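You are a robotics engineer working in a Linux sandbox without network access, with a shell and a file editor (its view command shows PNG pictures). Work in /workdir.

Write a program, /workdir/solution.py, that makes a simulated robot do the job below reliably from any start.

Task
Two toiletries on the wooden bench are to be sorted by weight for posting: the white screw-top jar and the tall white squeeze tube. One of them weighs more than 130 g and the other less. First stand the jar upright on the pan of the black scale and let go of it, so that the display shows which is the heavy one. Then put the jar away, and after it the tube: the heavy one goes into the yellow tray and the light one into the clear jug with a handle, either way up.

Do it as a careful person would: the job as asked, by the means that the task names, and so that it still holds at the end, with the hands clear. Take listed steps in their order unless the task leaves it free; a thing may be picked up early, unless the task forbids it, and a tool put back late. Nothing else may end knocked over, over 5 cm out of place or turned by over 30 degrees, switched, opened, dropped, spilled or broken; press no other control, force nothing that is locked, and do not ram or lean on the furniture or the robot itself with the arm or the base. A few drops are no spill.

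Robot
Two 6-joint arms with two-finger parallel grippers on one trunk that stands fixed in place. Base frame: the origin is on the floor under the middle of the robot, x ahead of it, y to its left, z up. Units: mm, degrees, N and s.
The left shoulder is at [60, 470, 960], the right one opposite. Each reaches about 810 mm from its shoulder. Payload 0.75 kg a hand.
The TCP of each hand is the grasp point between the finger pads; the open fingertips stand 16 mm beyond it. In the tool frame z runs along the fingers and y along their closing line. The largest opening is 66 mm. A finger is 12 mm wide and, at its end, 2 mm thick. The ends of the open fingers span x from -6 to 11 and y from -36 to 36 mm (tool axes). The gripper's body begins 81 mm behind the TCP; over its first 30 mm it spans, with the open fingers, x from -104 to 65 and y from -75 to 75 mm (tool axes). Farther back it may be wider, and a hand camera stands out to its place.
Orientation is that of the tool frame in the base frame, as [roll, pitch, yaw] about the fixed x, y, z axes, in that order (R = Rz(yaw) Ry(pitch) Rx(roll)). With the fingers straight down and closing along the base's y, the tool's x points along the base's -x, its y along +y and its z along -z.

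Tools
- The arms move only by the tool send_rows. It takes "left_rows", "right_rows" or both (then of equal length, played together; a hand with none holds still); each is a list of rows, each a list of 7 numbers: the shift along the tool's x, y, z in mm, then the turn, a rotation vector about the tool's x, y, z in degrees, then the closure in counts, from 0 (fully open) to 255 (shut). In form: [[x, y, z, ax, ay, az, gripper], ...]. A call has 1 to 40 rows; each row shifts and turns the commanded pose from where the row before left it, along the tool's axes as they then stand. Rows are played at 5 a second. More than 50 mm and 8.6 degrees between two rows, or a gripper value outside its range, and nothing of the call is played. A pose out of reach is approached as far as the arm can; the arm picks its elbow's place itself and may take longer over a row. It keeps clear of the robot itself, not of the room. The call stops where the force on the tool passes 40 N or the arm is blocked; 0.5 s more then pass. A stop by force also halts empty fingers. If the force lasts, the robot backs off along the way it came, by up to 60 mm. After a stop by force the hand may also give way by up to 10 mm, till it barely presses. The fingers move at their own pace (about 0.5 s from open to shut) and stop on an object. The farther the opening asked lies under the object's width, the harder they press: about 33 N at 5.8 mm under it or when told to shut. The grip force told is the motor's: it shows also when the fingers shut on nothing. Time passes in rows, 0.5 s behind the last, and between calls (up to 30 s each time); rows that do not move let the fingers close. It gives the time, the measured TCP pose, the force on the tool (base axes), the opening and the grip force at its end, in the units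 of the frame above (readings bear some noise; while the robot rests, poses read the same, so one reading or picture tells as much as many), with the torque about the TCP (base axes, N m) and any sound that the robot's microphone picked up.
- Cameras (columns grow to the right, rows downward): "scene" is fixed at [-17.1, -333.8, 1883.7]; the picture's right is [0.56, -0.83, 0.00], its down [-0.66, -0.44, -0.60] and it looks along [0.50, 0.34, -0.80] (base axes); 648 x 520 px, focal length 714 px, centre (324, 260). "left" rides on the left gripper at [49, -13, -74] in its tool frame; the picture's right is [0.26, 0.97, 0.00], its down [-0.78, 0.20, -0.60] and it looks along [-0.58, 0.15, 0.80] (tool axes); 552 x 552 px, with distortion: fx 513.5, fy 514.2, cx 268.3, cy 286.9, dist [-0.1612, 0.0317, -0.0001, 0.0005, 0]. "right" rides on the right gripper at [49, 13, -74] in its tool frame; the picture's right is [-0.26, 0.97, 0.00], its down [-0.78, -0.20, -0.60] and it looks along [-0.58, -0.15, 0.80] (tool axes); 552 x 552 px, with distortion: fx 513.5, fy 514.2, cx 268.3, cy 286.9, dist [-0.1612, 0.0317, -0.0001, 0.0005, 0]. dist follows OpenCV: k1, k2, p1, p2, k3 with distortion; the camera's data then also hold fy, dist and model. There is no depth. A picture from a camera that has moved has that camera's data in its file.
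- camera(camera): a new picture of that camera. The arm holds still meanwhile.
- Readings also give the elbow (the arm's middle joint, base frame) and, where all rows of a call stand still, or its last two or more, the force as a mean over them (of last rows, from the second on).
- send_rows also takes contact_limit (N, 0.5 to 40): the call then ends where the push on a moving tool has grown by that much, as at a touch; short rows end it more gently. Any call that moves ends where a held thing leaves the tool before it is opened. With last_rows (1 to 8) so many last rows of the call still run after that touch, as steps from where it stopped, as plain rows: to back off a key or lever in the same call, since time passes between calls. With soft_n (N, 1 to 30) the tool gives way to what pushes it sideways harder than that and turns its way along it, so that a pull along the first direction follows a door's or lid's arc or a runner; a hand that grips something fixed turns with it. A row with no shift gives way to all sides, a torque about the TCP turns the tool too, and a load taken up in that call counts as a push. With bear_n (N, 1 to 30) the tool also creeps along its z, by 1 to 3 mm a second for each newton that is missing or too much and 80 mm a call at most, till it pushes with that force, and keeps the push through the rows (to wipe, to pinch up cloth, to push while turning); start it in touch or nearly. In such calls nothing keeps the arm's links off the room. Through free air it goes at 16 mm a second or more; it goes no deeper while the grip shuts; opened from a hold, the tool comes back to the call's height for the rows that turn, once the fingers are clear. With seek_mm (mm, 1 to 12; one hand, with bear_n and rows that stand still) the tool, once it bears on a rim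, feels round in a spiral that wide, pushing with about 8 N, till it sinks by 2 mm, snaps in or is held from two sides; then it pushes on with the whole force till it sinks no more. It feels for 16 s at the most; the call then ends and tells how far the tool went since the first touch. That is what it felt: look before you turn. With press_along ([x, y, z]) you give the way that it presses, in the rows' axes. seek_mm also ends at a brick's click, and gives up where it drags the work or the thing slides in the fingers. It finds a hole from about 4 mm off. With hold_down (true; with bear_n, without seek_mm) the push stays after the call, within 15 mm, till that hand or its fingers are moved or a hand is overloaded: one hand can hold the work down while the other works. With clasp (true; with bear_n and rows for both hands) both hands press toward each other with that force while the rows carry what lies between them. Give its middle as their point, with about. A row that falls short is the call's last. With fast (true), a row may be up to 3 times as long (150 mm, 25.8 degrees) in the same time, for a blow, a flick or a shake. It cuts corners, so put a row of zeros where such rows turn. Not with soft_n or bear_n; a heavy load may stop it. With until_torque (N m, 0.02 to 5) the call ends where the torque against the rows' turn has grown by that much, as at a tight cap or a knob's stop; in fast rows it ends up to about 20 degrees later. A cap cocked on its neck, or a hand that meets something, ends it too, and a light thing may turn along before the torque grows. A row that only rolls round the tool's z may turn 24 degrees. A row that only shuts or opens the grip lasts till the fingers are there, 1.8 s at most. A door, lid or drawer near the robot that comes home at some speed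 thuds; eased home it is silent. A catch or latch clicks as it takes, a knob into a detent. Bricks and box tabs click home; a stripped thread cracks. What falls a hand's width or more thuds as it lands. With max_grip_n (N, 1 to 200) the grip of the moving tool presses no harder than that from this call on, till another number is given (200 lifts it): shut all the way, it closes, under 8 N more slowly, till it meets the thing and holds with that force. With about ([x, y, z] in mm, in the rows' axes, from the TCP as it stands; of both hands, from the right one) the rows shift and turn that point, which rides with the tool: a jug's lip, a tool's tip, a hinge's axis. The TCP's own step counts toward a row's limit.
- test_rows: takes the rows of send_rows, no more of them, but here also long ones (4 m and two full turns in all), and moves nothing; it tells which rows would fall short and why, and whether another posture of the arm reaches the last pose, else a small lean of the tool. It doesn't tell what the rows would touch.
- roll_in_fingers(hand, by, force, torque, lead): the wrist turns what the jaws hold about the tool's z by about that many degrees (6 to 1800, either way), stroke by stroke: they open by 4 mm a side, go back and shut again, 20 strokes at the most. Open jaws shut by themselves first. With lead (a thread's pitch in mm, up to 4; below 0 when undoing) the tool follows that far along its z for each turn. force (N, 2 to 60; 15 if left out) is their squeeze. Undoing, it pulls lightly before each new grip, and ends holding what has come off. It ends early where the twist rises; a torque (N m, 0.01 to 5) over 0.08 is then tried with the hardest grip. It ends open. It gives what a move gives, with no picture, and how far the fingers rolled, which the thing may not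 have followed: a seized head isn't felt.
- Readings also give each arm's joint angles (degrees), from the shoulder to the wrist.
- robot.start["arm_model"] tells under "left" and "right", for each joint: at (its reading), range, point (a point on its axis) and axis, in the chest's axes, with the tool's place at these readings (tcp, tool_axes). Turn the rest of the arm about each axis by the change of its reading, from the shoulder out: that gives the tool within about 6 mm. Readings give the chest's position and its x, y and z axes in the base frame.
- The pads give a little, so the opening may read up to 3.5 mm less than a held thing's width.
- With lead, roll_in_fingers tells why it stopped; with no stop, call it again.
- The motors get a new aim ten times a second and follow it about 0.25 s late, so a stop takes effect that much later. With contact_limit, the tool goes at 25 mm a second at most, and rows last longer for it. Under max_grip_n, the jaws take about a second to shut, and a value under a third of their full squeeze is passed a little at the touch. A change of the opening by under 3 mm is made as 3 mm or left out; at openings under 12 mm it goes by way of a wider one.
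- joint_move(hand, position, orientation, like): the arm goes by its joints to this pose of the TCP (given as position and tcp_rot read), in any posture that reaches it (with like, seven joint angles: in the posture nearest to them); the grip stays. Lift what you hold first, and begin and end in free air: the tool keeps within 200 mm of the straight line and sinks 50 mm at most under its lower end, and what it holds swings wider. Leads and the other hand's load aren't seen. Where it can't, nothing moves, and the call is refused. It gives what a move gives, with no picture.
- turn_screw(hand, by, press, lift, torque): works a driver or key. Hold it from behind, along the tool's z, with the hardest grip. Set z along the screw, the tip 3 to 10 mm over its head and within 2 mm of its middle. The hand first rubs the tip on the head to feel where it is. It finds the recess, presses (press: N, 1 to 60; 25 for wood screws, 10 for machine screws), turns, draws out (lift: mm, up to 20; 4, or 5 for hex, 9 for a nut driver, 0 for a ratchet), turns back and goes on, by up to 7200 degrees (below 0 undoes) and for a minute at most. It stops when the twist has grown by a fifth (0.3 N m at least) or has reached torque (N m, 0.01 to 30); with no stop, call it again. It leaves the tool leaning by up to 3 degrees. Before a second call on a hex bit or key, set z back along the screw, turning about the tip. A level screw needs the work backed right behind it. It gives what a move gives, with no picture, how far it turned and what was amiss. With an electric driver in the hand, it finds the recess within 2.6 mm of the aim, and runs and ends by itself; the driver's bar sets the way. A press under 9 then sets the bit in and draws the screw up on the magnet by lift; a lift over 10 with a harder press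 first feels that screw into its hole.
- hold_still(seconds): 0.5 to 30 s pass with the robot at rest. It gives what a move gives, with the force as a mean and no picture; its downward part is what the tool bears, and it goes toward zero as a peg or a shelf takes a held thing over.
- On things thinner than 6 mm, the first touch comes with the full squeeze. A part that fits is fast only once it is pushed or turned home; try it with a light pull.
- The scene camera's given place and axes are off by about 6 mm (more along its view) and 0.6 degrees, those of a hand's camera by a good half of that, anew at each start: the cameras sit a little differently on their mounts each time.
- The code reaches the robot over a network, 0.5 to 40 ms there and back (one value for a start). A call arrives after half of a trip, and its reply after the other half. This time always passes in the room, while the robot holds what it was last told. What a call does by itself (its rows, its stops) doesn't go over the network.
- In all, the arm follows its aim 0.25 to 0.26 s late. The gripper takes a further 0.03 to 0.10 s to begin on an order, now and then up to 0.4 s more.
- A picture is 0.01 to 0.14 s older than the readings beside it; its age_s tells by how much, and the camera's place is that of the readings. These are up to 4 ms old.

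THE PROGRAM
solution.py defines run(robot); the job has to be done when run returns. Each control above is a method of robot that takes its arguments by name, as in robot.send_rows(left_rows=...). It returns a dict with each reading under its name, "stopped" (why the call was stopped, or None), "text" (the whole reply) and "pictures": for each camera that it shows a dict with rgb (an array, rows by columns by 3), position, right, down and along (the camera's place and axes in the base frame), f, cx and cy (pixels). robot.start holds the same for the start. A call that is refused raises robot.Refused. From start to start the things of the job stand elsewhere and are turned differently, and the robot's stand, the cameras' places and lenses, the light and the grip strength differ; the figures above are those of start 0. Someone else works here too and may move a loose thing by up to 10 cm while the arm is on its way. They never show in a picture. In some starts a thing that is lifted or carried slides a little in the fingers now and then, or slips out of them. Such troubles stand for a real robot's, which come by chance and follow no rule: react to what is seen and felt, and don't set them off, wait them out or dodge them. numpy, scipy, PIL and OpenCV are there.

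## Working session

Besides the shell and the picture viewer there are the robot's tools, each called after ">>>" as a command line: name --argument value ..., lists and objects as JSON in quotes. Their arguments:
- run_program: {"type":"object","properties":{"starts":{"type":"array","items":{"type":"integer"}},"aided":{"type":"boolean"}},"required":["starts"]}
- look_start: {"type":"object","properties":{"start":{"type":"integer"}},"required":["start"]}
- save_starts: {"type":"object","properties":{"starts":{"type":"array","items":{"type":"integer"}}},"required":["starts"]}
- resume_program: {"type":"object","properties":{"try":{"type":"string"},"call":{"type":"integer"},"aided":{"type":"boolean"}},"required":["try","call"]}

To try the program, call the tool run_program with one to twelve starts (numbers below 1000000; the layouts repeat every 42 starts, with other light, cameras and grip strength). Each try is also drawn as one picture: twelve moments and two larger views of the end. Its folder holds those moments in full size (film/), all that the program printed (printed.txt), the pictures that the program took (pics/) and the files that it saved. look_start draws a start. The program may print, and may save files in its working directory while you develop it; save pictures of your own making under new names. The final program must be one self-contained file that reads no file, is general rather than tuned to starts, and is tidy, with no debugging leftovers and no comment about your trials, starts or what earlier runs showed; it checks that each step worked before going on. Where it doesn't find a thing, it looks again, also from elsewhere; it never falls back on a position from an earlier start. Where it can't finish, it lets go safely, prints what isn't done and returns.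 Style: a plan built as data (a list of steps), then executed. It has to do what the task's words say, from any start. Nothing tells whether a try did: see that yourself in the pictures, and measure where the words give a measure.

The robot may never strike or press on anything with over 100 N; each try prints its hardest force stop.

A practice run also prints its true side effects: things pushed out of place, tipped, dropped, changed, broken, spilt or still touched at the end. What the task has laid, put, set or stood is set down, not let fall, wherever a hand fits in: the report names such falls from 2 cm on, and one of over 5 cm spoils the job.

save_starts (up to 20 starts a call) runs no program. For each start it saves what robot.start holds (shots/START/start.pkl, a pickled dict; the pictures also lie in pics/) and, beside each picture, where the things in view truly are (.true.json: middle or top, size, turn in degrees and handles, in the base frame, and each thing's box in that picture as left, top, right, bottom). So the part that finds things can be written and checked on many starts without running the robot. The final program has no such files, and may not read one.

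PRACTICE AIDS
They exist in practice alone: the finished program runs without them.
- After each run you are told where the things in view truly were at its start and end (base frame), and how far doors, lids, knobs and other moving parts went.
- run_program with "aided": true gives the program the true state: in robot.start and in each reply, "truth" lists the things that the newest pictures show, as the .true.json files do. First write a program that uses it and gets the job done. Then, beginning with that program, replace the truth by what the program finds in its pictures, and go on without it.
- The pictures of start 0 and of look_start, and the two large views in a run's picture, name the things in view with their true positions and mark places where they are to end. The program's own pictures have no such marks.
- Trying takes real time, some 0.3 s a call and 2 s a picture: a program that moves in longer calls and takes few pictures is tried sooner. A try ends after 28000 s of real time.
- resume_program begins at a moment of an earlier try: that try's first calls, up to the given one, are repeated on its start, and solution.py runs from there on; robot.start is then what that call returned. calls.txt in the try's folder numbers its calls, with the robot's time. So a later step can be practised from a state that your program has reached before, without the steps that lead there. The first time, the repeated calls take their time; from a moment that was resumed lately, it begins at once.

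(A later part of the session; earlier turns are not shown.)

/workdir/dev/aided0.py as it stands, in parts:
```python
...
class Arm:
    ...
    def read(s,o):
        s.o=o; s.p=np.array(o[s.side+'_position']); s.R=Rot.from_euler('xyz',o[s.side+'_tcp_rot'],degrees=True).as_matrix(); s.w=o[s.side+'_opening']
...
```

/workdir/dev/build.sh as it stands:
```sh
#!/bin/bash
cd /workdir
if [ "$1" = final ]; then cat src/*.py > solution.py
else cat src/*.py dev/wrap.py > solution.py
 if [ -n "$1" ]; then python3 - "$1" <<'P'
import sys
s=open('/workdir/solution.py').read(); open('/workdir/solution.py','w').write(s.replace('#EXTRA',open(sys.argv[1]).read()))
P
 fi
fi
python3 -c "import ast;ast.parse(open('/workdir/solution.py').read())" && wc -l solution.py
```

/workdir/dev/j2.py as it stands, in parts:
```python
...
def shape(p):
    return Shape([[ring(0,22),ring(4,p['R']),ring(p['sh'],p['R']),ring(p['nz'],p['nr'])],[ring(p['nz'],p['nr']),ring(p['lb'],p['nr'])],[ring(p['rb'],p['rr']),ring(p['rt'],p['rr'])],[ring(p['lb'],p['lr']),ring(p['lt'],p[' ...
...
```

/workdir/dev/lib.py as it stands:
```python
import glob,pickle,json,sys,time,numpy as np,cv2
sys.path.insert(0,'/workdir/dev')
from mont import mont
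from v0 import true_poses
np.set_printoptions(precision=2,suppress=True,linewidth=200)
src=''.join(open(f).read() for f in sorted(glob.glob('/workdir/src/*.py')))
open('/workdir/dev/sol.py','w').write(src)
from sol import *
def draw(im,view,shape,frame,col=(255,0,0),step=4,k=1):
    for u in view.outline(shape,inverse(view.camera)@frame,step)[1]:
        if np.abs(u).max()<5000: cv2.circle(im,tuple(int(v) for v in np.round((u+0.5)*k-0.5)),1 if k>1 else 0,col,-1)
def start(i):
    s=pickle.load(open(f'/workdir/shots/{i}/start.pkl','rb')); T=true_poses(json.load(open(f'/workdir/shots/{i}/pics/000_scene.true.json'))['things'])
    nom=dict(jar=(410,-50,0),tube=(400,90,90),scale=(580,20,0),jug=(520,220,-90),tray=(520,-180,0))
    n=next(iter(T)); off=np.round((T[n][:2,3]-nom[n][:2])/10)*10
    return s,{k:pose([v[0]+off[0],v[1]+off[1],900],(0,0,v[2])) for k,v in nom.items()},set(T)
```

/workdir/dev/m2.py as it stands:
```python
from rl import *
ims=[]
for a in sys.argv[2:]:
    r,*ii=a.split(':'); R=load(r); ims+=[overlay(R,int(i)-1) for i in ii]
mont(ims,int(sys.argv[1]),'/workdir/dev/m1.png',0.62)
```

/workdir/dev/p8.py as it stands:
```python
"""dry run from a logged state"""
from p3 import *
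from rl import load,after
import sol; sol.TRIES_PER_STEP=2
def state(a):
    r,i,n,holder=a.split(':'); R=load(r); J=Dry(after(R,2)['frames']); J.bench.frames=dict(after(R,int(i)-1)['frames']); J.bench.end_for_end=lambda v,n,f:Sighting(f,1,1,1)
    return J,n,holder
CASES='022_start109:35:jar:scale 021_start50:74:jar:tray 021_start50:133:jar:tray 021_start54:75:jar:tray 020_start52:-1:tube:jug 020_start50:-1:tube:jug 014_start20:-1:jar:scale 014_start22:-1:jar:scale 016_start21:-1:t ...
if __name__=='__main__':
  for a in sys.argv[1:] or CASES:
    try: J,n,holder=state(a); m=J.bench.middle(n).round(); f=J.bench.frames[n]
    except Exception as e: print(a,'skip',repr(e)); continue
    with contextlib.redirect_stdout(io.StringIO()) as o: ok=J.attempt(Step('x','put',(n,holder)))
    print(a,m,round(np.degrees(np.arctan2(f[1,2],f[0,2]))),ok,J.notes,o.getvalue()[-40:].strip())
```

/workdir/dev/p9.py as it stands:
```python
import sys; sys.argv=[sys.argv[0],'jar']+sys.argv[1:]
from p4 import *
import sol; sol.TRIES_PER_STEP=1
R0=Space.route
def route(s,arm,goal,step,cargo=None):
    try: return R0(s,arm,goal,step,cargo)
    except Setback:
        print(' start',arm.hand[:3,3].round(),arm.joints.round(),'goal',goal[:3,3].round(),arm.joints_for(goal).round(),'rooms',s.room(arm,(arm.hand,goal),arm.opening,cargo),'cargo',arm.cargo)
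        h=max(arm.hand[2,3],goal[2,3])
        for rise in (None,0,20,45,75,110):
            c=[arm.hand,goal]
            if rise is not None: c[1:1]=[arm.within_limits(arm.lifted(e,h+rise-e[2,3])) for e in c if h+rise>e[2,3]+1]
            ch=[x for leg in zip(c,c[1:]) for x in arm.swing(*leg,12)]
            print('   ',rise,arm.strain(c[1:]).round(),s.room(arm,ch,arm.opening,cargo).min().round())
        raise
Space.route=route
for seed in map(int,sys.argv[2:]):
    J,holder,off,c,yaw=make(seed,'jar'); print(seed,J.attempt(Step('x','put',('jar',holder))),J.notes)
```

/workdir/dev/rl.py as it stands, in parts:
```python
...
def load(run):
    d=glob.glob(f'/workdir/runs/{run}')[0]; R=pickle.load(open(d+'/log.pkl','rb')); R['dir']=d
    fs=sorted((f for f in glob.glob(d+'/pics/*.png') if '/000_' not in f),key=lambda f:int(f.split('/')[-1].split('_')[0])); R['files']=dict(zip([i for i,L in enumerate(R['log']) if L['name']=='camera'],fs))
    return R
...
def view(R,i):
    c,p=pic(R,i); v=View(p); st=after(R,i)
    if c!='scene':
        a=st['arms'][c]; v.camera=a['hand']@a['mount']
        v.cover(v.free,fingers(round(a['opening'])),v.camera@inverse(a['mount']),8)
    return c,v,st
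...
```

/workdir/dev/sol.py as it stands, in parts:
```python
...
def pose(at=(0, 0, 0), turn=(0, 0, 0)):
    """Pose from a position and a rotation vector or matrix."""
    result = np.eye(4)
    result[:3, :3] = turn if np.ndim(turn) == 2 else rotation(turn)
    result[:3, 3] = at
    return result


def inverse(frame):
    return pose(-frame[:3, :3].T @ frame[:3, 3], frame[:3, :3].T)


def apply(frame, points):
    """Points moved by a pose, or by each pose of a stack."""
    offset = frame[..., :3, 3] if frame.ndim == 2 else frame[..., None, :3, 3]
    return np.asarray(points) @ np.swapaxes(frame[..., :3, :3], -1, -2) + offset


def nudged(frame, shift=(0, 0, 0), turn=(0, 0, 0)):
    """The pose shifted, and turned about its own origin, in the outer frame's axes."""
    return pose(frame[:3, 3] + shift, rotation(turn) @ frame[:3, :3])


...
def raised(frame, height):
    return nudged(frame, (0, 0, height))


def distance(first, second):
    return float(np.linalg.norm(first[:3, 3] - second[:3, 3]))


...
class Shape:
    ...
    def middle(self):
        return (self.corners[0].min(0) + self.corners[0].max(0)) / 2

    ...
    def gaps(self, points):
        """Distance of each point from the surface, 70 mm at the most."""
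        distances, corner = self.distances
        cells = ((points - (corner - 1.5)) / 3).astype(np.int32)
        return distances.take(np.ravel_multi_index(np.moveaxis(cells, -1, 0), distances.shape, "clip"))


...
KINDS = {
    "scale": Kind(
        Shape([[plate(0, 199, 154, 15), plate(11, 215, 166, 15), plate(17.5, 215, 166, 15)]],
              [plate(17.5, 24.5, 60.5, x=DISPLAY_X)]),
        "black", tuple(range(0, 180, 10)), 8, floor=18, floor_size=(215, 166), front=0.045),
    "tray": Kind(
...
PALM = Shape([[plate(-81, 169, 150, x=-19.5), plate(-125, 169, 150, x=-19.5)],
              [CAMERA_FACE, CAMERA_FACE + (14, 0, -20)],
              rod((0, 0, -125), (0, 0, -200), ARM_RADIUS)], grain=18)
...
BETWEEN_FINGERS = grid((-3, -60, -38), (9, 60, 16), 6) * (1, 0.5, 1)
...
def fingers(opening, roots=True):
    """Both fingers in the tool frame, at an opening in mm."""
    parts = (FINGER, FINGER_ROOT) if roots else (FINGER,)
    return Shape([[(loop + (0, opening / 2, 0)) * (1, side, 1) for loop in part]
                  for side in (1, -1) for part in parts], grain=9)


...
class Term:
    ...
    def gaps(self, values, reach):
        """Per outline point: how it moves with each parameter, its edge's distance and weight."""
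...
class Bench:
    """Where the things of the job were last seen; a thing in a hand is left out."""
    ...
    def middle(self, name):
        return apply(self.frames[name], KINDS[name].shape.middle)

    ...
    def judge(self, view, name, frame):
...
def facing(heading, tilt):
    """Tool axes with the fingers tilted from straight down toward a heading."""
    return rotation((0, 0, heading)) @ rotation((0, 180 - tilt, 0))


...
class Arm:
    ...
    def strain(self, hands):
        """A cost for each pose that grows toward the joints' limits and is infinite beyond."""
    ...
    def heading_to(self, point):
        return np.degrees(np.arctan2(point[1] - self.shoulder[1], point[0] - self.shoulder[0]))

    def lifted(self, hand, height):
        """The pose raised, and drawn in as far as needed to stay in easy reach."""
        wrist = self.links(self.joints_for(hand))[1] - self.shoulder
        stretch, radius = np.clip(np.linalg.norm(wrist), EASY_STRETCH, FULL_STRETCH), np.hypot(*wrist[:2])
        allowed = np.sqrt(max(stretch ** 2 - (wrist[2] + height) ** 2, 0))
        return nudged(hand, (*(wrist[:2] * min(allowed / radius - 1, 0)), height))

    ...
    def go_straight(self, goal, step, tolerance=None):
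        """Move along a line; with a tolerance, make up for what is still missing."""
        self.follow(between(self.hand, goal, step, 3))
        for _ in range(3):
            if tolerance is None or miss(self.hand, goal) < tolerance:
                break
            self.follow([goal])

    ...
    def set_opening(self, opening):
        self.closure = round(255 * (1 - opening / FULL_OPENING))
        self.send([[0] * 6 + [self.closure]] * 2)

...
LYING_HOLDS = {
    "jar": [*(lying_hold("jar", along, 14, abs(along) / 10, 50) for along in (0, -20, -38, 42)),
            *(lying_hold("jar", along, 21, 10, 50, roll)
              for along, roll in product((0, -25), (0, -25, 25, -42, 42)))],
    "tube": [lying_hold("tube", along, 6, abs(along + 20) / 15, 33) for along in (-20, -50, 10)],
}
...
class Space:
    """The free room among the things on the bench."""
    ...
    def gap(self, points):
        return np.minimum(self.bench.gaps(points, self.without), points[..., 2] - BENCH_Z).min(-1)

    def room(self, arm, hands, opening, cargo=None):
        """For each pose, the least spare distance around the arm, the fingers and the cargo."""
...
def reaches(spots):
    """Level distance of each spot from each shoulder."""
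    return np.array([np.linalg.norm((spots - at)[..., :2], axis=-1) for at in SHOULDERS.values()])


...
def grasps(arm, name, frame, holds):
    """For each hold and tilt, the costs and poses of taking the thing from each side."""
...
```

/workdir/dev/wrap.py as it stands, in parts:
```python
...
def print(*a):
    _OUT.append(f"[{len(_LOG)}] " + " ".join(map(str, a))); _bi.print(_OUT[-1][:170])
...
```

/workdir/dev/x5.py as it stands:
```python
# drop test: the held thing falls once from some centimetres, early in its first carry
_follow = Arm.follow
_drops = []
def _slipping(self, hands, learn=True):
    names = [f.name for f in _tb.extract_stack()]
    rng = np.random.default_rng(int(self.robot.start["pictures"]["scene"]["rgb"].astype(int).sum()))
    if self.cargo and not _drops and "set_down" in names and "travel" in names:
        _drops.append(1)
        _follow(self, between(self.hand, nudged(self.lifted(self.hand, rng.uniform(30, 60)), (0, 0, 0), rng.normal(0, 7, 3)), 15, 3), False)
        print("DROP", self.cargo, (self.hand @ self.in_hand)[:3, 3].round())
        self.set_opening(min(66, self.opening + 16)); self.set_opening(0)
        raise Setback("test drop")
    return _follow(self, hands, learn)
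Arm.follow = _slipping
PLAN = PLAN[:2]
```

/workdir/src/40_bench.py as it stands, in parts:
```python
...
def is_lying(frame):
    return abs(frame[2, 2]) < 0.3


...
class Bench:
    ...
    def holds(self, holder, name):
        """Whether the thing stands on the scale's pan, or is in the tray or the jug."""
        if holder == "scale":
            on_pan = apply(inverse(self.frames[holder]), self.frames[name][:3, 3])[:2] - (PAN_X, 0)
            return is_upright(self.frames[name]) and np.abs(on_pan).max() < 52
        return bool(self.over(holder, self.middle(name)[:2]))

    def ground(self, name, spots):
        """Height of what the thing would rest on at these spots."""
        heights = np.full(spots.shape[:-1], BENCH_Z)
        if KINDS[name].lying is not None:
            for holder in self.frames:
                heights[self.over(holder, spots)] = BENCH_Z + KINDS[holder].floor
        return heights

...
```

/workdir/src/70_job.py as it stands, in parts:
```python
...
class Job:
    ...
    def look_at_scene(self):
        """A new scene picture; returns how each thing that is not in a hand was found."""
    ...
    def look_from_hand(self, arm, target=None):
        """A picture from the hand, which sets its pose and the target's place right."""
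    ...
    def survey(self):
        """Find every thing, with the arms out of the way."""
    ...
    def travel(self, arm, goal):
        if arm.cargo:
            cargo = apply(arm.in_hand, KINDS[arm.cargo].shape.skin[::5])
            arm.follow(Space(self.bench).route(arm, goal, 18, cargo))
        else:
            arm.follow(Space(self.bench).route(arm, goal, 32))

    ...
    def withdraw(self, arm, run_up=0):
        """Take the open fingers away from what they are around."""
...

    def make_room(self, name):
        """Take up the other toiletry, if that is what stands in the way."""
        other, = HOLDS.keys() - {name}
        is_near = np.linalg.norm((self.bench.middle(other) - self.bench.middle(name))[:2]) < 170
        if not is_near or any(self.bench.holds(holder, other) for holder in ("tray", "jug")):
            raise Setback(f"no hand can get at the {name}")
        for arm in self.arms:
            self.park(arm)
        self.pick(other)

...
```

```bash
cd /workdir/dev; sed -i 's/for rise in (None,0,20,45,75,110):/for rise in (150,200,250):/; s/s.room(arm,ch,arm.opening,cargo).min().round())/s.room(arm,ch,arm.opening,cargo).round().astype(int))/' p9.py; python3 p9.py 0 9 26 34
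```

```text
 start [328.  -5. 959.] [-58.  37.  64.  -7.  60.  21.] goal [425. 335. 954.] [-16.  10. 104. -11.  49.  30.] rooms [16.85 17.23] cargo jar
    150 [1. 0. 0.] [17 18 20 21 22 22 25 33 35 35 35 35 35 35 35 35 35 35 29 21 17 15 11  7  6  7 11 15 15 22 29 35 35 35 35 35 35 35 35 35 35 35 35 27 16  7  4  4  4  7  8 11 13 17]
    200 [1. 0. 0.] [16 18 20 22 23 23 27 33 35 35 35 35 35 35 35 35 35 35 35 35 35 35 35 35 35 35 35 35 35 35 35 35 35 35 35 35 35 35 35 35 35 35 35 35 35 35 35 35 35 35 28 16  5  0  0  0  0  4  7  8 13 17]
    250 [1. 0. 0.] [16 20 20 22 21 25 29 33 35 35 35 35 35 35 35 35 35 35 35 35 35 35 35 35 35 35 35 35 35 35 35 35 35 35 35 35 35 35 35 35 35 35 35 35 35 35 35 35 35 35 35 35 35 35 35 35 35 35 30 18  6  0  0  0  0  0
  3  7 11 17]
Setback at 'x': the left arm finds no free way
0 False ['jl14c18']
 start [457.  34. 972.] [ 42.  51.  48.  43.  54. -98.] goal [398. -43. 956.] [ 68.  55.  46. -51.  90. 104.] rooms [18.19  3.  ] cargo jar
    150 [2. 2. 2.] [16 15 14 12 10  9  7  6  6  3  0  3  9 16  9  4  3  3  3  5  4  7  5  7  9  9 12 15 19 22 26 30 35 35 35 35 35 35 35 35 35 35 35 35 35 35 35 35 35 35 35 35 35 35 35 35 35 35 35 35 35 35 35 35 35 35
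 35 35 35 35 35 35 35 35 35 35 35 35 35 35 35 32 27 24 12  3  3]
    200 [2. 2. 2.] [16 15 14 12  9  9  6  4  3  0  0  7  7 16 27 35 35 35 35 35 35 35 35 35 35 35 35 35 35 35 35 35 35 35 35 35 35 35 35 35 35 35 35 35 35 35 35 35 35 35 35 35 35 35 35 35 35 35 35 35 35 35 35 35 35 35
 35 35 35 35 35 35 35 35 35 35 35 35 35 35 35 35 35 35 35 35 35 35 30 27 24 12  3  3]
    250 [2. 2. 2.] [16 15 12 12  9  6  3  3  0  0  3  3 12 21 30 35 35 35 35 35 35 35 35 35 35 35 35 35 35 35 35 35 35 35 35 35 35 35 35 35 35 35 35 35 35 35 35 35 35 35 35 35 35 35 35 35 35 35 35 35 35 35 35 35 35 35
 35 35 35 35 35 35 35 35 35 35 35 35 35 35 35 35 35 35 35 35 35 35 35 35 35 35 35 35 35 35 30 27 24 12  3  3]
Setback at 'x': the right arm finds no free way
9 False ['jr21c58']
 start [441.  18. 967.] [-56.  48.  45.  19.  69.  33.] goal [397. 337. 962.] [-24.  14.  95.   4.  70. -75.] rooms [18.37 19.81] cargo jar
    150 [1. 1. 1.] [13  9  6  1  1  2  3  0  0  0  0  0  0  0  3  3  0  0  0  0  0  0  0  3  5  8  9 10 13 18 23 28 33 35 35 35 35 35 35 35 35 35 35 35 35 35 35 35 35 35 35 35 35 35 35 35 35 35 35 35 35 35 35 35 29 20]
    200 [1. 1. 1.] [13  9  6  1  1  2  3  0  0  0  0  0  0  0  6 15 25 35 35 35 35 35 35 35 35 35 35 35 35 35 35 35 35 35 35 35 35 35 35 35 35 35 35 35 35 35 35 35 35 35 35 35 35 35 35 35 35 35 35 35 35 35 35 35 35 35
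 35 35 35 35 35 35 35 35 29 20]
    250 [1. 1. 1.] [13  9  3  1  1  3  3  0  0  0  3  0  0  0  7 18 28 35 35 35 35 35 35 35 35 35 35 35 35 35 35 35 35 35 35 35 35 35 35 35 35 35 35 35 35 35 35 35 35 35 35 35 35 35 35 35 35 35 35 35 35 35 35 35 35 35
 35 35 35 35 35 35 35 35 35 35 35 35 35 35 35 35 35 35 35 29 20]
Setback at 'x': the left arm finds no free way
26 False ['jl21c42']
 start [444. -68. 967.] [-61.  52.  45.  30.  48. -45.] goal [400. 285. 951.] [ -49.   24.   96.   45.   75. -117.] rooms [12.73 24.81] cargo jar
    150 [1. 1. 2.] [16 13 12  9  9  5  3  7 16 25 33 35 35 35 35 35 32 21 14 11 11 11 11 11 14 20 27 31 35 35 35 35 35 35 35 35 35 35 35 35 35 35 35 29 21 20 20 22 22 24 26 28 25]
    200 [1. 1. 2.] [16 13 10  9  9  5  3  7 18 26 33 35 35 35 35 35 35 35 35 35 35 35 35 35 35 35 35 35 35 35 35 35 35 35 35 35 35 35 35 35 35 35 35 35 35 35 35 35 32 26 18 14 13 15 17 20 22 24 28 25]
    250 [1. 1. 2.] [16 13 10  9  7  3  3  7 16 24 32 34 35 35 35 35 35 35 35 35 35 35 35 35 35 35 35 35 35 35 35 35 35 35 35 35 35 35 35 35 35 35 35 35 35 35 35 35 35 35 35 35 35 35 33 26 20 13  6  5  7 11 13 17 22 26
 25]
Setback at 'x': the left arm finds no free way
34 False ['jl14c30']
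```

```bash
cd /workdir/dev; cat > p10.py <<'E'
from p8 import *
J,n,holder=state('024_start26:35:jar:scale')
for k,f in J.bench.frames.items(): print(k,J.bench.middle(k).round())
del J.bench.frames['tube']
sp=Space(J.bench,'jar')
for arm in J.arms:
    best=[]
    for costs,hold,hands,on in grasps(arm,'jar',J.bench.frames['jar'],LYING_HOLDS['jar']):
        ok=np.isfinite(costs)
        r=sp.room(arm,hands[ok],66,BETWEEN_FINGERS)
        for c,rr,h in zip(costs[ok],r,hands[ok]):
            f=apply(h,fingers(66).skin)
            best.append((round(rr,1),round(c),h[:3,3].round(),round(h[2,1],2),round(f[:,2].min()-900,1),J.bench.gaps(f,'jar').min().round(1),J.bench.gaps(apply(h,BETWEEN_FINGERS),'jar').min().round(1),round(sp.gap(apply(h,PALM.skin)))))
    best.sort(key=lambda b:(-b[0],b[1])); print(arm.side,len(best)); [print('  ',*b) for b in best[:6]]
    print('  rolled'); [print('  ',*b) for b in [b for b in best if b[3]*(1 if arm.side=='left' else 1)!=0 and abs(b[3])>0.55][:8]]
E
python3 p10.py
```

```text
scale [566.  17. 909.]
tray [ 511. -205.  919.]
jug [508. 217. 962.]
tube [ 387.   86. 1000.]
jar [ 452. -113.  925.]
left 101
   2.2 43 [ 437. -112.  937.] 0.63 2.2 6.0 3.0 40
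   0.1 32 [ 459. -109.  937.] -0.66 0.1 6.0 3.0 17
   0.0 21 [ 434. -115.  935.] -0.4 4.9 6.0 0.0 15
   0.0 24 [ 459. -111.  935.] -0.4 4.9 6.0 0.0 15
   0.0 25 [ 434. -114.  936.] -0.4 5.4 6.7 0.0 26
   0.0 26 [ 435. -116.  933.] -0.42 3.5 8.5 0.0 6
  rolled
   2.2 43 [ 437. -112.  937.] 0.63 2.2 6.0 3.0 40
   0.1 32 [ 459. -109.  937.] -0.66 0.1 6.0 3.0 17
   0.0 30 [ 458. -109.  937.] -0.63 0.6 0.0 0.0 9
   0.0 30 [ 433. -112.  937.] -0.63 0.6 8.5 0.0 9
   0.0 31 [ 433. -112.  937.] -0.63 0.8 9.5 0.0 20
   0.0 31 [ 434. -112.  937.] -0.66 0.1 12.7 0.0 17
   0.0 32 [ 434. -112.  937.] -0.66 0.6 10.8 0.0 27
   0.0 33 [ 458. -108.  937.] -0.63 0.8 3.0 0.0 20
right 658
   0.0 1 [ 460. -112.  930.] 0.0 12.4 3.0 0.0 31
   0.0 1 [ 460. -112.  930.] -0.0 12.4 3.0 0.0 30
   0.0 1 [ 460. -112.  929.] 0.0 11.2 4.2 0.0 20
   0.0 1 [ 460. -112.  929.] -0.0 11.2 3.0 0.0 18
   0.0 1 [ 460. -112.  929.] 0.0 11.2 3.0 0.0 25
   0.0 1 [ 460. -112.  928.] 0.0 10.1 3.0 0.0 13
  rolled
   0.0 29 [ 462. -115.  936.] 0.63 0.2 0.0 0.0 13
   0.0 29 [ 438. -119.  936.] 0.63 0.2 0.0 0.0 15
   0.0 30 [ 462. -116.  937.] 0.63 3.0 0.0 0.0 16
   0.0 30 [ 462. -116.  937.] 0.66 0.6 0.0 0.0 7
   0.0 30 [ 462. -116.  937.] 0.63 1.6 0.0 0.0 12
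   0.0 30 [ 437. -112.  936.] -0.63 0.2 6.7 0.0 41
   0.0 30 [ 438. -120.  937.] 0.63 3.0 0.0 0.0 15
   0.0 30 [ 437. -119.  937.] 0.66 0.6 0.0 0.0 9
```

```bash
cd /workdir; python3 - <<'E'
def sub(f,a,b):
    s=open('src/'+f).read(); assert s.count(a)==1,(f,a,s.count(a)); open('src/'+f,'w').write(s.replace(a,b))
sub('40_bench.py','''    def ground(self, name, spots):
''','''    def lies_against(self, holder, name):
        points = apply(inverse(self.frames[holder]) @ self.frames[name], KINDS[name].shape.skin)
        is_near = KINDS[holder].shape.gaps(points).min() < 10
        return is_near and is_lying(self.frames[name]) and not self.holds(holder, name)

    def ground(self, name, spots):
''')
sub('70_job.py','''    def make_room(self, name):
''','''    def draw_tray_from(self, name):
        """Draw the tray a little away from the thing with shut fingers, if it is still in its place."""
        tray, half = self.bench.frames["tray"], np.array([*KINDS["tray"].floor_size, 1]) / 2
        beside = apply(inverse(tray), self.bench.middle(name)) / half * (1, 1, 0)
        away = -np.trunc(beside / np.abs(beside).max())
        arm = self.arms[reaches(tray[:3, 3]).argmin()]
        inside = apply(tray, away * (half - 30) + (0, 0, 36))
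        start = pose(inside, facing(arm.heading_to(inside), 25))
        end = nudged(start, tray[:3, :3] @ away * 48)
        is_free = np.isfinite(arm.strain([start, end])).all() and Space(self.bench).room(arm, start, 0)[0] > 8
        if not is_free or distance(tray, self.bench.first_frames.get("tray", tray)) > 15:
            return
        self.travel(arm, arm.lifted(start, 90))
        self.look_at_scene()
        self.look_from_hand(arm)
        arm.set_opening(0)
        for goal in (raised(start, 35), start, end, nudged(end, -tray[:3, :3] @ away * 15)):
            arm.go_straight(goal, 5, tolerance=4)
        self.withdraw(arm, 40)
        self.survey()

    def make_room(self, name):
''')
sub('70_job.py','''                    return
                try:
''','''                    return
                if self.bench.lies_against("tray", name):
                    self.draw_tray_from(name)
                try:
''')
E
dev/build.sh /workdir/dev/x5.py
```

```text
1928 solution.py
```

>>> run_program --starts '[26]'

```text
start 26: the program ran to its end; ended at 337 s after 199 calls; force stops 2, the hardest at 40 N; side effects: vitamin jar was dropped, not set down; picture: runs/025_start26/film.png
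truly, at the start (base frame, mm): vitamin jar middle [410.0, -50.0, 951.0], turned 90.0 degrees; dosing scale pan top [598.0, 20.0, 918.0], turned -90.0 degrees; pocket finds tray inside top [520.0, -180.0, 904.0], turned -180.0 degrees; hand cream tube middle [400.0, 90.0, 990.0], turned 90.0 degrees; measuring jug middle [520.0, 198.0, 963.0], turned 90.0 degrees; door key middle [340.0, 460.0, 901.0], turned 130.0 degrees; coin middle [340.0, 520.0, 901.0], turned 90.0 degrees; coat button middle [340.0, 590.0, 902.0], turned 90.0 degrees; sorting bench right drawer middle [499.0, 437.0, 781.0], slid to 0.0 (shut 0.0, open 336.0); pocket finds tray middle [520.0, -180.0, 920.0], turned -180.0 degrees; ultraviolet steriliser start button middle [662.0, 390.0, 918.0], slid to -0.0 (shut 0.0, open 3.0); toothbrush middle [564.0, 732.0, 906.0], turned -158.0 degrees
truly, at the end (base frame, mm): vitamin jar middle [588.0, 21.0, 969.0], turned 178.0 degrees; dosing scale pan top [598.0, 20.0, 918.0], turned -90.0 degrees; pocket finds tray inside top [524.0, -209.0, 904.0], turned -178.0 degrees; hand cream tube middle [400.0, 90.0, 990.0], turned 90.0 degrees; measuring jug middle [520.0, 198.0, 963.0], turned 90.0 degrees
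truly, parts that move: sorting bench right drawer slides from 0 (shut) to 336 (open) mm: 0 at the start, 0 to 0 on the way, 0 at the end; ultraviolet steriliser start button slides from 0 (shut) to 3 (open) mm: -0 at the start, -0 to -0 on the way, -0 at the end; dosing scale tare button slides from 0 (shut) to 2 (open) mm: -0 at the start, -0 to -0 on the way, -0 at the end; sorting bench far right drawer slides from 0 (shut) to 336 (open) mm: 0 at the start, 0 to 0 on the way, 0 at the end; travel soap case lid turns from 0 (shut) to 120 (open) degrees: -0 at the start, -0 to -0 on the way, -0 at the end; ultraviolet steriliser lid turns from 0 (shut) to 100 (open) degrees: -0 at the start, -0 to -0 on the way, -0 at the end; hand vacuum power button slides from 0 (shut) to 2 (open) mm: -0 at the start, -0 to -0 on the way, -0 at the end; clothes peg jaw turns from 0 (shut) to 20 (open) degrees: -0 at the start, -0 to -0 on the way, -0 at the end
[19] DROP jar [411. -64. 993.]
[21] Setback at 'stand the jar on the scale': test drop
[43] Setback at 'stand the jar on the scale': the right arm stopped in row 25 (right hand): the held thing left the tool; the commanded pose is now the measured one
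[65] Setback at 'stand the jar on the scale': the jar is not in front of the hand
[83] Setback at 'stand the jar on the scale': the jar is not in front of the hand
[102] Setback at 'stand the jar on the scale': the jar is not in front of the hand
[125] Setback at 'stand the jar on the scale': the right arm stopped in row 4 (right hand): the force on the tool passed its limit at 40 N (the readings are from after th
[126] Setback at 'stand the jar on the scale': the right arm stopped in row 3 (right hand): the force on the tool passed its limit at 40 N (the readings are from after th
[199] Done:
```

```bash
cd /workdir/dev; python3 rl.py 025_start26 b 24 199 | cut -c1-150
```

```text
24 r release/withdraw/set_opening 2 t34 [ 333  -93 1129] F9 w66.0 
25 r park/travel/_slipping/follow 28 t40 [ 159 -687 1152] F9 w66.0 
26 scene  
27 r inspect/travel/_slipping/follow 20 t46 [ 201 -156 1084] F8 w66.0 
28 scene  
29 right [ 199. -159. 1082.] 
30 r pick/travel/_slipping/follow 15 t52 [ 273    0 1015] F30 w66.0 
31 scene  
32 right [ 270.   -4. 1014.] 
33 r pick/go_straight/_slipping/follow 4 t54 [283  -5 976] F31 w66.0 
34 r pick/go_straight/_slipping/follow 1 t54 [289  -9 977] F13 w66.0 
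35 right [291.  -9. 977.] 
36 r pick/go_straight/_slipping/follow 6 t56 [311 -17 935] F7 w66.0 
37 r pick/go_straight/_slipping/follow 1 t57 [311 -17 933] F8 w66.0 
38 right [312. -18. 933.] 
39 r pick/grip_and_lift/grip/set_opening 2 t58 [312 -17 933] F6 w48.0 
40 r grip_and_lift/go_straight/_slipping/follow 4 t60 [313 -17 962] F11 w48.0 
41 scene  
42 right [315. -18. 963.] 
43 r set_down/travel/_slipping/follow 40 t67 [ 472  -22 1102] F9 w0.0 stopped in row 25 (right hand): the held thing left the tool; the commanded pose
44 r release/set_opening 2 t68 [ 473  -23 1103] F5 w26.0 
45 r withdraw/go_straight/_slipping/follow 8 t70 [ 397  -46 1191] F8 w26.0 
46 r release/withdraw/set_opening 2 t71 [ 396  -48 1195] F21 w66.0 
47 r park/travel/_slipping/follow 31 t78 [ 155 -695 1136] F15 w66.0 
48 scene  
49 l inspect/travel/_slipping/follow 20 t83 [ 448  207 1093] F21 w66.0 
50 scene  
51 left [ 437.  205. 1089.] 
52 l park/travel/_slipping/follow 20 t92 [ 153  683 1155] F14 w66.0 
53 r inspect/travel/_slipping/follow 27 t98 [ 417 -103 1083] F23 w66.0 
54 scene  
55 right [ 417. -103. 1083.] 
56 r pick/travel/_slipping/follow 10 t103 [ 532  -62 1023] F24 w66.0 
57 scene  
58 right [ 533.  -58. 1024.] 
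59 r pick/go_straight/_slipping/follow 4 t105 [557 -42 988] F26 w66.0 
60 right [558. -42. 988.] 
61 r pick/go_straight/_slipping/follow 6 t107 [577 -16 953] F33 w66.0 
62 r pick/go_straight/_slipping/follow 2 t108 [578 -15 981] F20 w66.0 
63 r pick/go_straight/_slipping/follow 2 t109 [574 -17 961] F7 w66.0 
64 r pick/go_straight/_slipping/follow 1 t110 [577 -16 955] F12 w66.0 
65 right [579. -16. 955.] 
66 r set_opening 2 t111 [577 -16 954] F9 w66.0 
67 r withdraw/go_straight/_slipping/follow 9 t113 [ 540  -68 1040] F28 w66.0 
68 r park/travel/_slipping/follow 28 t119 [ 156 -693 1136] F17 w66.0 
69 scene  
70 l inspect/travel/_slipping/follow 23 t125 [ 475  186 1065] F14 w66.0 
71 scene  
72 left [ 474.  186. 1065.] 
73 l park/travel/_slipping/follow 21 t133 [ 150  682 1155] F16 w66.0 
74 r inspect/travel/_slipping/follow 28 t139 [ 420  -93 1065] F18 w66.0 
75 scene  
76 right [ 418.  -96. 1063.] 
77 r pick/travel/_slipping/follow 8 t144 [ 515  -35 1023] F8 w66.0 
78 scene  
79 right [ 516.  -33. 1025.] 
80 r pick/go_straight/_slipping/follow 5 t146 [548 -19 983] F22 w66.0 
81 right [550. -20. 984.] 
82 r pick/go_straight/_slipping/follow 6 t148 [573   4 950] F29 w66.0 
83 right [575.   4. 950.] 
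84 r set_opening 2 t149 [573   4 950] F27 w66.0 
85 r withdraw/go_straight/_slipping/follow 9 t152 [ 523  -47 1050] F24 w66.0 
86 r park/travel/_slipping/follow 31 t158 [ 154 -693 1138] F15 w66.0 
87 scene  
88 l inspect/travel/_slipping/follow 21 t163 [ 449  204 1093] F21 w66.0 
89 scene  
90 left [ 448.  204. 1093.] 
91 l park/travel/_slipping/follow 20 t171 [ 152  682 1157] F14 w66.0 
92 r inspect/travel/_slipping/follow 28 t177 [ 428  -92 1069] F19 w66.0 
93 scene  
94 right [ 425.  -94. 1066.] 
95 r pick/travel/_slipping/follow 8 t182 [ 522  -36 1021] F8 w66.0 
96 scene  
97 right [ 523.  -35. 1023.] 
98 r pick/go_straight/_slipping/follow 5 t184 [558 -18 986] F24 w66.0 
99 r pick/go_straight/_slipping/follow 1 t184 [557 -21 983] F26 w66.0 
100 right [560. -19. 984.] 
101 r pick/go_straight/_slipping/follow 6 t186 [585   3 951] F31 w66.0 
102 right [587.   2. 951.] 
103 r set_opening 2 t188 [585   3 951] F29 w66.0 
104 r withdraw/go_straight/_slipping/follow 9 t190 [ 532  -48 1050] F25 w66.0 
105 r park/travel/_slipping/follow 31 t197 [ 151 -692 1139] F15 w66.0 
106 scene  
107 l inspect/travel/_slipping/follow 21 t202 [ 454  206 1093] F21 w66.0 
108 scene  
109 left [ 454.  206. 1092.] 
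110 l park/travel/_slipping/follow 20 t209 [ 152  683 1156] F16 w66.0 
111 r inspect/travel/_slipping/follow 28 t215 [ 437  -90 1071] F25 w66.0 
112 scene  
113 right [ 433.  -92. 1067.] 
114 r pick/travel/_slipping/follow 8 t220 [ 531  -30 1024] F8 w66.0 
115 scene  
116 right [ 531.  -30. 1027.] 
117 r pick/go_straight/_slipping/follow 5 t222 [562 -17 981] F28 w66.0 
118 r pick/go_straight/_slipping/follow 1 t222 [566 -18 983] F20 w66.0 
119 right [569. -17. 983.] 
120 r pick/go_straight/_slipping/follow 6 t224 [589   8 949] F34 w66.0 
121 right [585.   7. 949.] 
122 r pick/go_straight/_slipping/follow 1 t225 [590   7 949] F35 w66.0 
123 right [591.   7. 949.] 
124 r pick/grip_and_lift/grip/set_opening 2 t227 [591   7 950] F6 w48.8 
125 r grip_and_lift/go_straight/_slipping/follow 5 t228 [590   4 967] F14 w48.8 stopped in row 4 (right hand): the force on the tool passed its limit 
126 r go_straight/_slipping/follow 5 t229 [588   2 977] F6 w48.8 stopped in row 3 (right hand): the force on the tool passed its limit at 40 N (the re
127 r go_straight/_slipping/follow 5 t231 [ 579   -6 1018] F37 w48.8 
128 scene  
129 right [ 588.   -6. 1015.] 
130 r set_down/travel/_slipping/follow 40 t240 [ 369  -86 1093] F17 w48.8 
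131 r set_down/travel/_slipping/follow 10 t243 [386 -41 952] F30 w48.5 
132 r set_down/go_straight/_slipping/follow 1 t244 [386 -39 949] F29 w48.5 
133 r set_down/go_straight/_slipping/follow 1 t244 [385 -41 953] F36 w48.5 
134 scene  
135 right [389. -48. 953.] 
136 r set_down/sink_onto/_slipping/follow 2 t246 [384 -40 951] F8 w48.5 
137 r set_down/sink_onto/_slipping/follow 1 t247 [385 -39 949] F36 w48.5 
138 r set_down/sink_onto/_slipping/follow 1 t248 [385 -40 945] F32 w48.5 
139 r set_down/sink_onto/_slipping/follow 1 t249 [385 -40 936] F28 w48.5 
140 r set_down/sink_onto/_slipping/follow 1 t249 [385 -41 934] F11 w48.5 
141 r set_down/sink_onto/_slipping/follow 1 t250 [386 -40 932] F7 w48.5 
142 r set_down/sink_onto/_slipping/follow 1 t251 [386 -40 930] F14 w48.5 
143 r set_down/sink_onto/_slipping/follow 1 t251 [386 -40 930] F29 w48.5 
144 r set_down/sink_onto 1 t252 [387 -40 930] F12 w48.5 
145 r set_down/release/set_opening 2 t253 [385 -40 927] F2 w58.5 
146 r withdraw/go_straight/_slipping/follow 4 t254 [382 -46 957] F26 w58.5 
147 r withdraw/go_straight/_slipping/follow 6 t256 [ 340  -50 1025] F8 w58.5 
148 r set_down/release/withdraw/set_opening 2 t257 [ 340  -50 1027] F9 w66.0 
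149 r park/travel/_slipping/follow 31 t264 [ 149 -685 1143] F16 w66.0 
150 scene  
151 r draw_tray_from/travel/_slipping/follow 23 t269 [ 502 -220 1022] F18 w66.0 
152 scene  
153 right [ 498. -216. 1024.] 
154 r draw_tray_from/set_opening 2 t271 [ 499 -215 1025] F17 w0.0 
155 r draw_tray_from/go_straight/_slipping/follow 11 t274 [ 507 -212  974] F9 w0.0 
156 r draw_tray_from/go_straight/_slipping/follow 8 t276 [ 505 -213  938] F7 w0.0 
157 r draw_tray_from/go_straight/_slipping/follow 11 t279 [ 504 -259  946] F19 w0.0 
158 r draw_tray_from/go_straight/_slipping/follow 1 t280 [ 505 -260  946] F16 w0.0 
159 r draw_tray_from/go_straight/_slipping/follow 1 t280 [ 506 -260  945] F23 w0.0 
160 r draw_tray_from/go_straight/_slipping/follow 1 t281 [ 506 -261  945] F23 w0.0 
161 r draw_tray_from/go_straight/_slipping/follow 3 t282 [ 506 -248  927] F15 w0.0 
162 r draw_tray_from/go_straight/_slipping/follow 1 t283 [ 510 -256  935] F10 w0.0 
163 r draw_tray_from/go_straight/_slipping/follow 1 t284 [ 506 -251  937] F18 w0.0 
164 r withdraw/go_straight/_slipping/follow 5 t285 [ 505 -251  975] F10 w0.0 
165 r withdraw/go_straight/_slipping/follow 8 t287 [ 471 -274 1076] F8 w0.0 
166 r draw_tray_from/withdraw/set_opening 2 t289 [ 471 -275 1078] F8 w66.0 
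167 r park/travel/_slipping/follow 19 t293 [ 155 -687 1146] F16 w66.0 
168 scene  
169 r inspect/travel/_slipping/follow 22 t299 [ 269 -163 1082] F15 w66.0 
170 scene  
171 right [ 269. -162. 1080.] 
172 r pick/travel/_slipping/follow 17 t304 [ 433 -115 1007] F23 w66.0 
173 scene  
174 right [ 433. -116. 1007.] 
175 r pick/go_straight/_slipping/follow 4 t306 [428 -93 976] F8 w66.0 
176 right [428. -92. 978.] 
177 r pick/go_straight/_slipping/follow 6 t308 [416 -69 933] F7 w66.0 
178 right [416. -69. 933.] 
179 r pick/grip_and_lift/grip/set_opening 2 t309 [415 -69 932] F11 w49.0 
180 r grip_and_lift/go_straight/_slipping/follow 5 t310 [413 -70 970] F10 w49.0 
181 scene  
182 right [414. -68. 971.] 
183 r set_down/travel/_slipping/follow 30 t318 [ 566   14 1005] F8 w47.8 
184 r set_down/go_straight/_slipping/follow 1 t319 [ 565   15 1002] F8 w47.8 
185 scene  
186 right [ 568.   15. 1004.] 
187 r set_down/sink_onto/_slipping/follow 1 t321 [ 564   11 1006] F31 w47.8 
188 r set_down/sink_onto/_slipping/follow 2 t322 [564  11 996] F5 w47.8 
189 r set_down/sink_onto/_slipping/follow 1 t322 [564  11 992] F7 w47.8 
190 r set_down/sink_onto/_slipping/follow 1 t323 [564  11 988] F7 w47.8 
191 r set_down/sink_onto/_slipping/follow 1 t324 [564  11 985] F7 w47.8 
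192 r set_down/sink_onto/_slipping/follow 1 t325 [564  11 982] F7 w47.8 
193 r set_down/sink_onto/_slipping/follow 1 t325 [565  12 982] F11 w47.8 
194 r set_down/sink_onto/_slipping/follow 1 t326 [565  12 982] F10 w47.8 
195 r set_down/sink_onto 1 t327 [565  12 982] F6 w47.8 
196 r set_down/release/set_opening 2 t328 [565  13 983] F9 w65.8 
197 r withdraw/go_straight/_slipping/follow 9 t330 [ 506  -47 1050] F19 w65.8 
198 r park/travel/_slipping/follow 28 t337 [ 155 -686 1143] F14 w65.8 
199 scene  
```

```bash
cd /workdir/dev; python3 m2.py 4 025_start26:60:65:81:83:100:102:121:123:129:135:150:168
```

```text
(no output)
```

View /workdir/dev/m1.png

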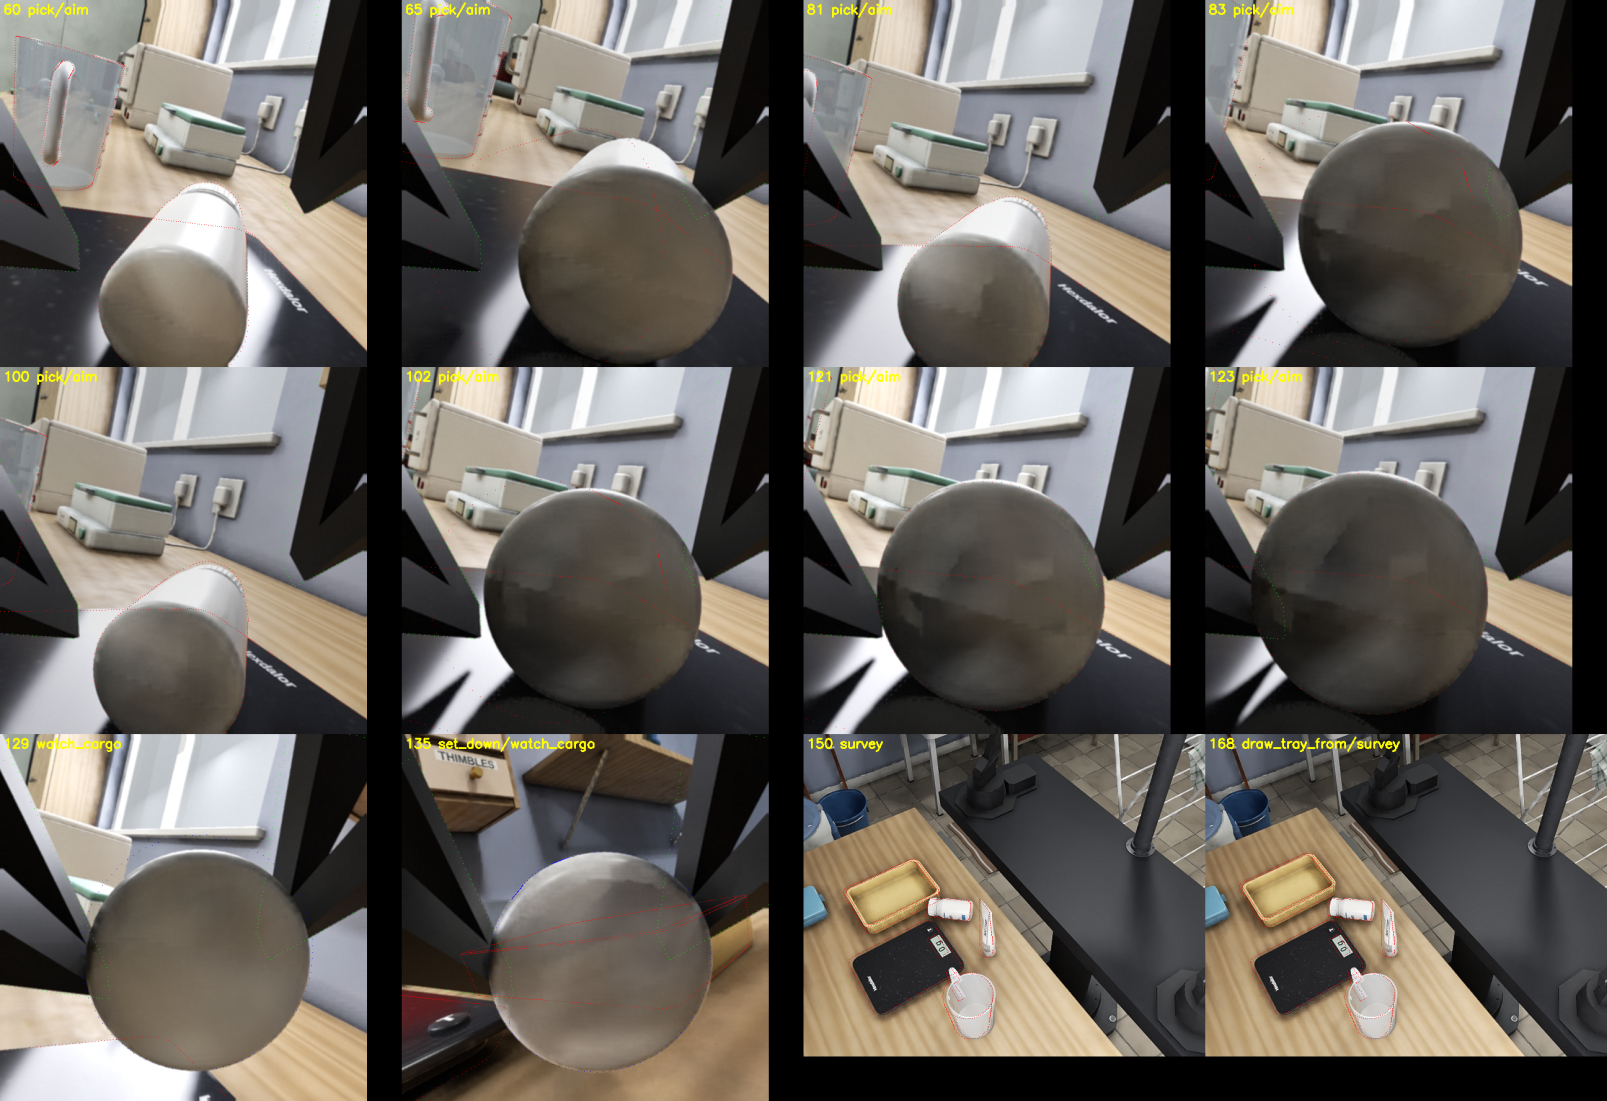

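```bash
cd /workdir/dev; cat > g4.py <<'E'
from rl import *
rows=[]
for pat in sys.argv[1:]:
  for d in sorted(glob.glob(f'/workdir/runs/{pat}*')):
    try: R=load(d.split('/')[-1])
    except Exception as e: continue
    k=0
    for i,L in enumerate(R['log']):
        if L['name']=='send_rows' and 'travel' in L['where']: k=0
        if L['name']=='camera' and 'aim' in L['where']:
            c,v,st=view(R,i); b=Bench(); b.frames=st['frames']; h=st['arms'][c]['hand'][:3,3]
            n=min((n for n in ('jar','tube') if n in b.frames),key=lambda n:np.linalg.norm((b.middle(n)-h)[:2]))
            s=b.judge(v,n,b.frames[n]); rows.append((round(s.support,2),round(s.visible,2),k,n,is_lying(b.frames[n]),d.split('/')[-1],i+1)); k+=1
rows.sort(); print(len(rows)); [print(*r) for r in rows[:25]]
E
python3 g4.py 019 020 021 022 023 024 025
```

```text
484
-0.03 0.84 2 jar True 025_start26 65
0.03 0.7 0 jar False 021_start52 100
0.03 0.72 0 jar False 021_start52 116
0.04 0.89 2 jar True 025_start26 83
0.05 0.9 2 jar True 025_start26 102
0.06 0.69 0 jar False 021_start52 76
0.06 0.71 0 jar False 021_start52 84
0.06 0.71 0 jar False 021_start52 108
0.07 0.72 0 jar False 021_start52 124
0.09 0.7 0 jar False 021_start52 92
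0.21 0.55 2 jar True 024_start22 62
0.38 0.6 2 jar False 022_start111 14
0.42 0.73 0 jar True 025_start26 97
0.43 0.5 2 tube False 021_start54 128
0.45 0.75 2 jar False 019_start40 55
0.46 0.73 1 jar False 019_start40 12
0.47 0.57 2 jar False 019_start45 54
0.47 0.62 2 jar False 022_start103 58
0.47 0.7 1 jar False 019_start49 35
0.48 0.68 1 jar False 019_start49 12
0.5 0.7 1 jar False 022_start104 12
0.51 0.59 2 jar False 021_start53 87
0.51 0.65 2 jar False 022_start111 52
0.51 0.78 1 jar False 022_start105 12
0.51 1.0 1 jar True 024_start26 40
```

```bash
cd /workdir/dev; python3 rl.py 021_start52 b 62 86 | cut -c1-140; python3 m2.py 3 021_start52:71:73:76:79:81:84
```

```text
62 r set_down/travel/_slipping/set_opening 2 t93 [ 551  -70 1048] F14 w64.0 
63 r set_down/travel/_slipping/set_opening 2 t94 [ 551  -70 1049] F12 w0.0 
64 r set_down/travel/_slipping/follow 8 t96 [ 520 -173 1040] F18 w0.0 
65 r set_down/go_straight/_slipping/follow 1 t97 [ 521 -175 1036] F8 w0.0 
66 r release/set_opening 2 t99 [ 521 -176 1035] F1 w25.9 
67 r withdraw/go_straight/_slipping/follow 8 t101 [ 460 -214 1110] F15 w25.9 
68 r release/withdraw/set_opening 2 t103 [ 460 -215 1110] F7 w66.1 
69 r park/travel/_slipping/follow 19 t108 [ 158 -695 1154] F7 w66.1 
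70 scene  
71 r inspect/travel/_slipping/follow 20 t113 [ 406 -192 1097] F16 w66.1 
72 scene  
73 right [ 405. -191. 1099.] 
74 r pick/travel/_slipping/follow 9 t116 [ 543 -169 1044] F11 w66.1 
75 scene  
76 right [ 544. -165. 1044.] 
77 r park/travel/_slipping/follow 23 t122 [ 156 -694 1154] F13 w66.1 
78 scene  
79 r inspect/travel/_slipping/follow 21 t127 [ 405 -189 1097] F15 w66.1 
80 scene  
81 right [ 403. -189. 1099.] 
82 r pick/travel/_slipping/follow 9 t130 [ 543 -170 1042] F18 w66.1 
83 scene  
84 right [ 543. -167. 1041.] 
85 r park/travel/_slipping/follow 23 t136 [ 153 -695 1154] F13 w66.1 
86 scene  Traceback (most recent call last):
  File "/workdir/dev/m2.py", line 4, in <module>
    r,*ii=a.split(':'); R=load(r); ims+=[overlay(R,int(i)-1) for i in ii]
                                         ~~~~~~~^^^^^^^^^^^^
  File "/workdir/dev/rl.py", line 17, in overlay
    c,v,st=view(R,i); im=v.rgb.astype(np.uint8).copy()
           ~~~~^^^^^
  File "/workdir/dev/rl.py", line 11, in view
    c,p=pic(R,i); v=View(p); st=after(R,i)
        ~~~^^^^^
  File "/workdir/dev/rl.py", line 8, in pic
    L=R['log'][i]; c=L['args']['camera']; p=dict(L['reply']['pictures'][c]); p['rgb']=cv2.imread(R['files'][i])[...,::-1].copy(); return c,p
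                     ~~~~~~~~~^^^^^^^^^^
KeyError: 'camera'
```

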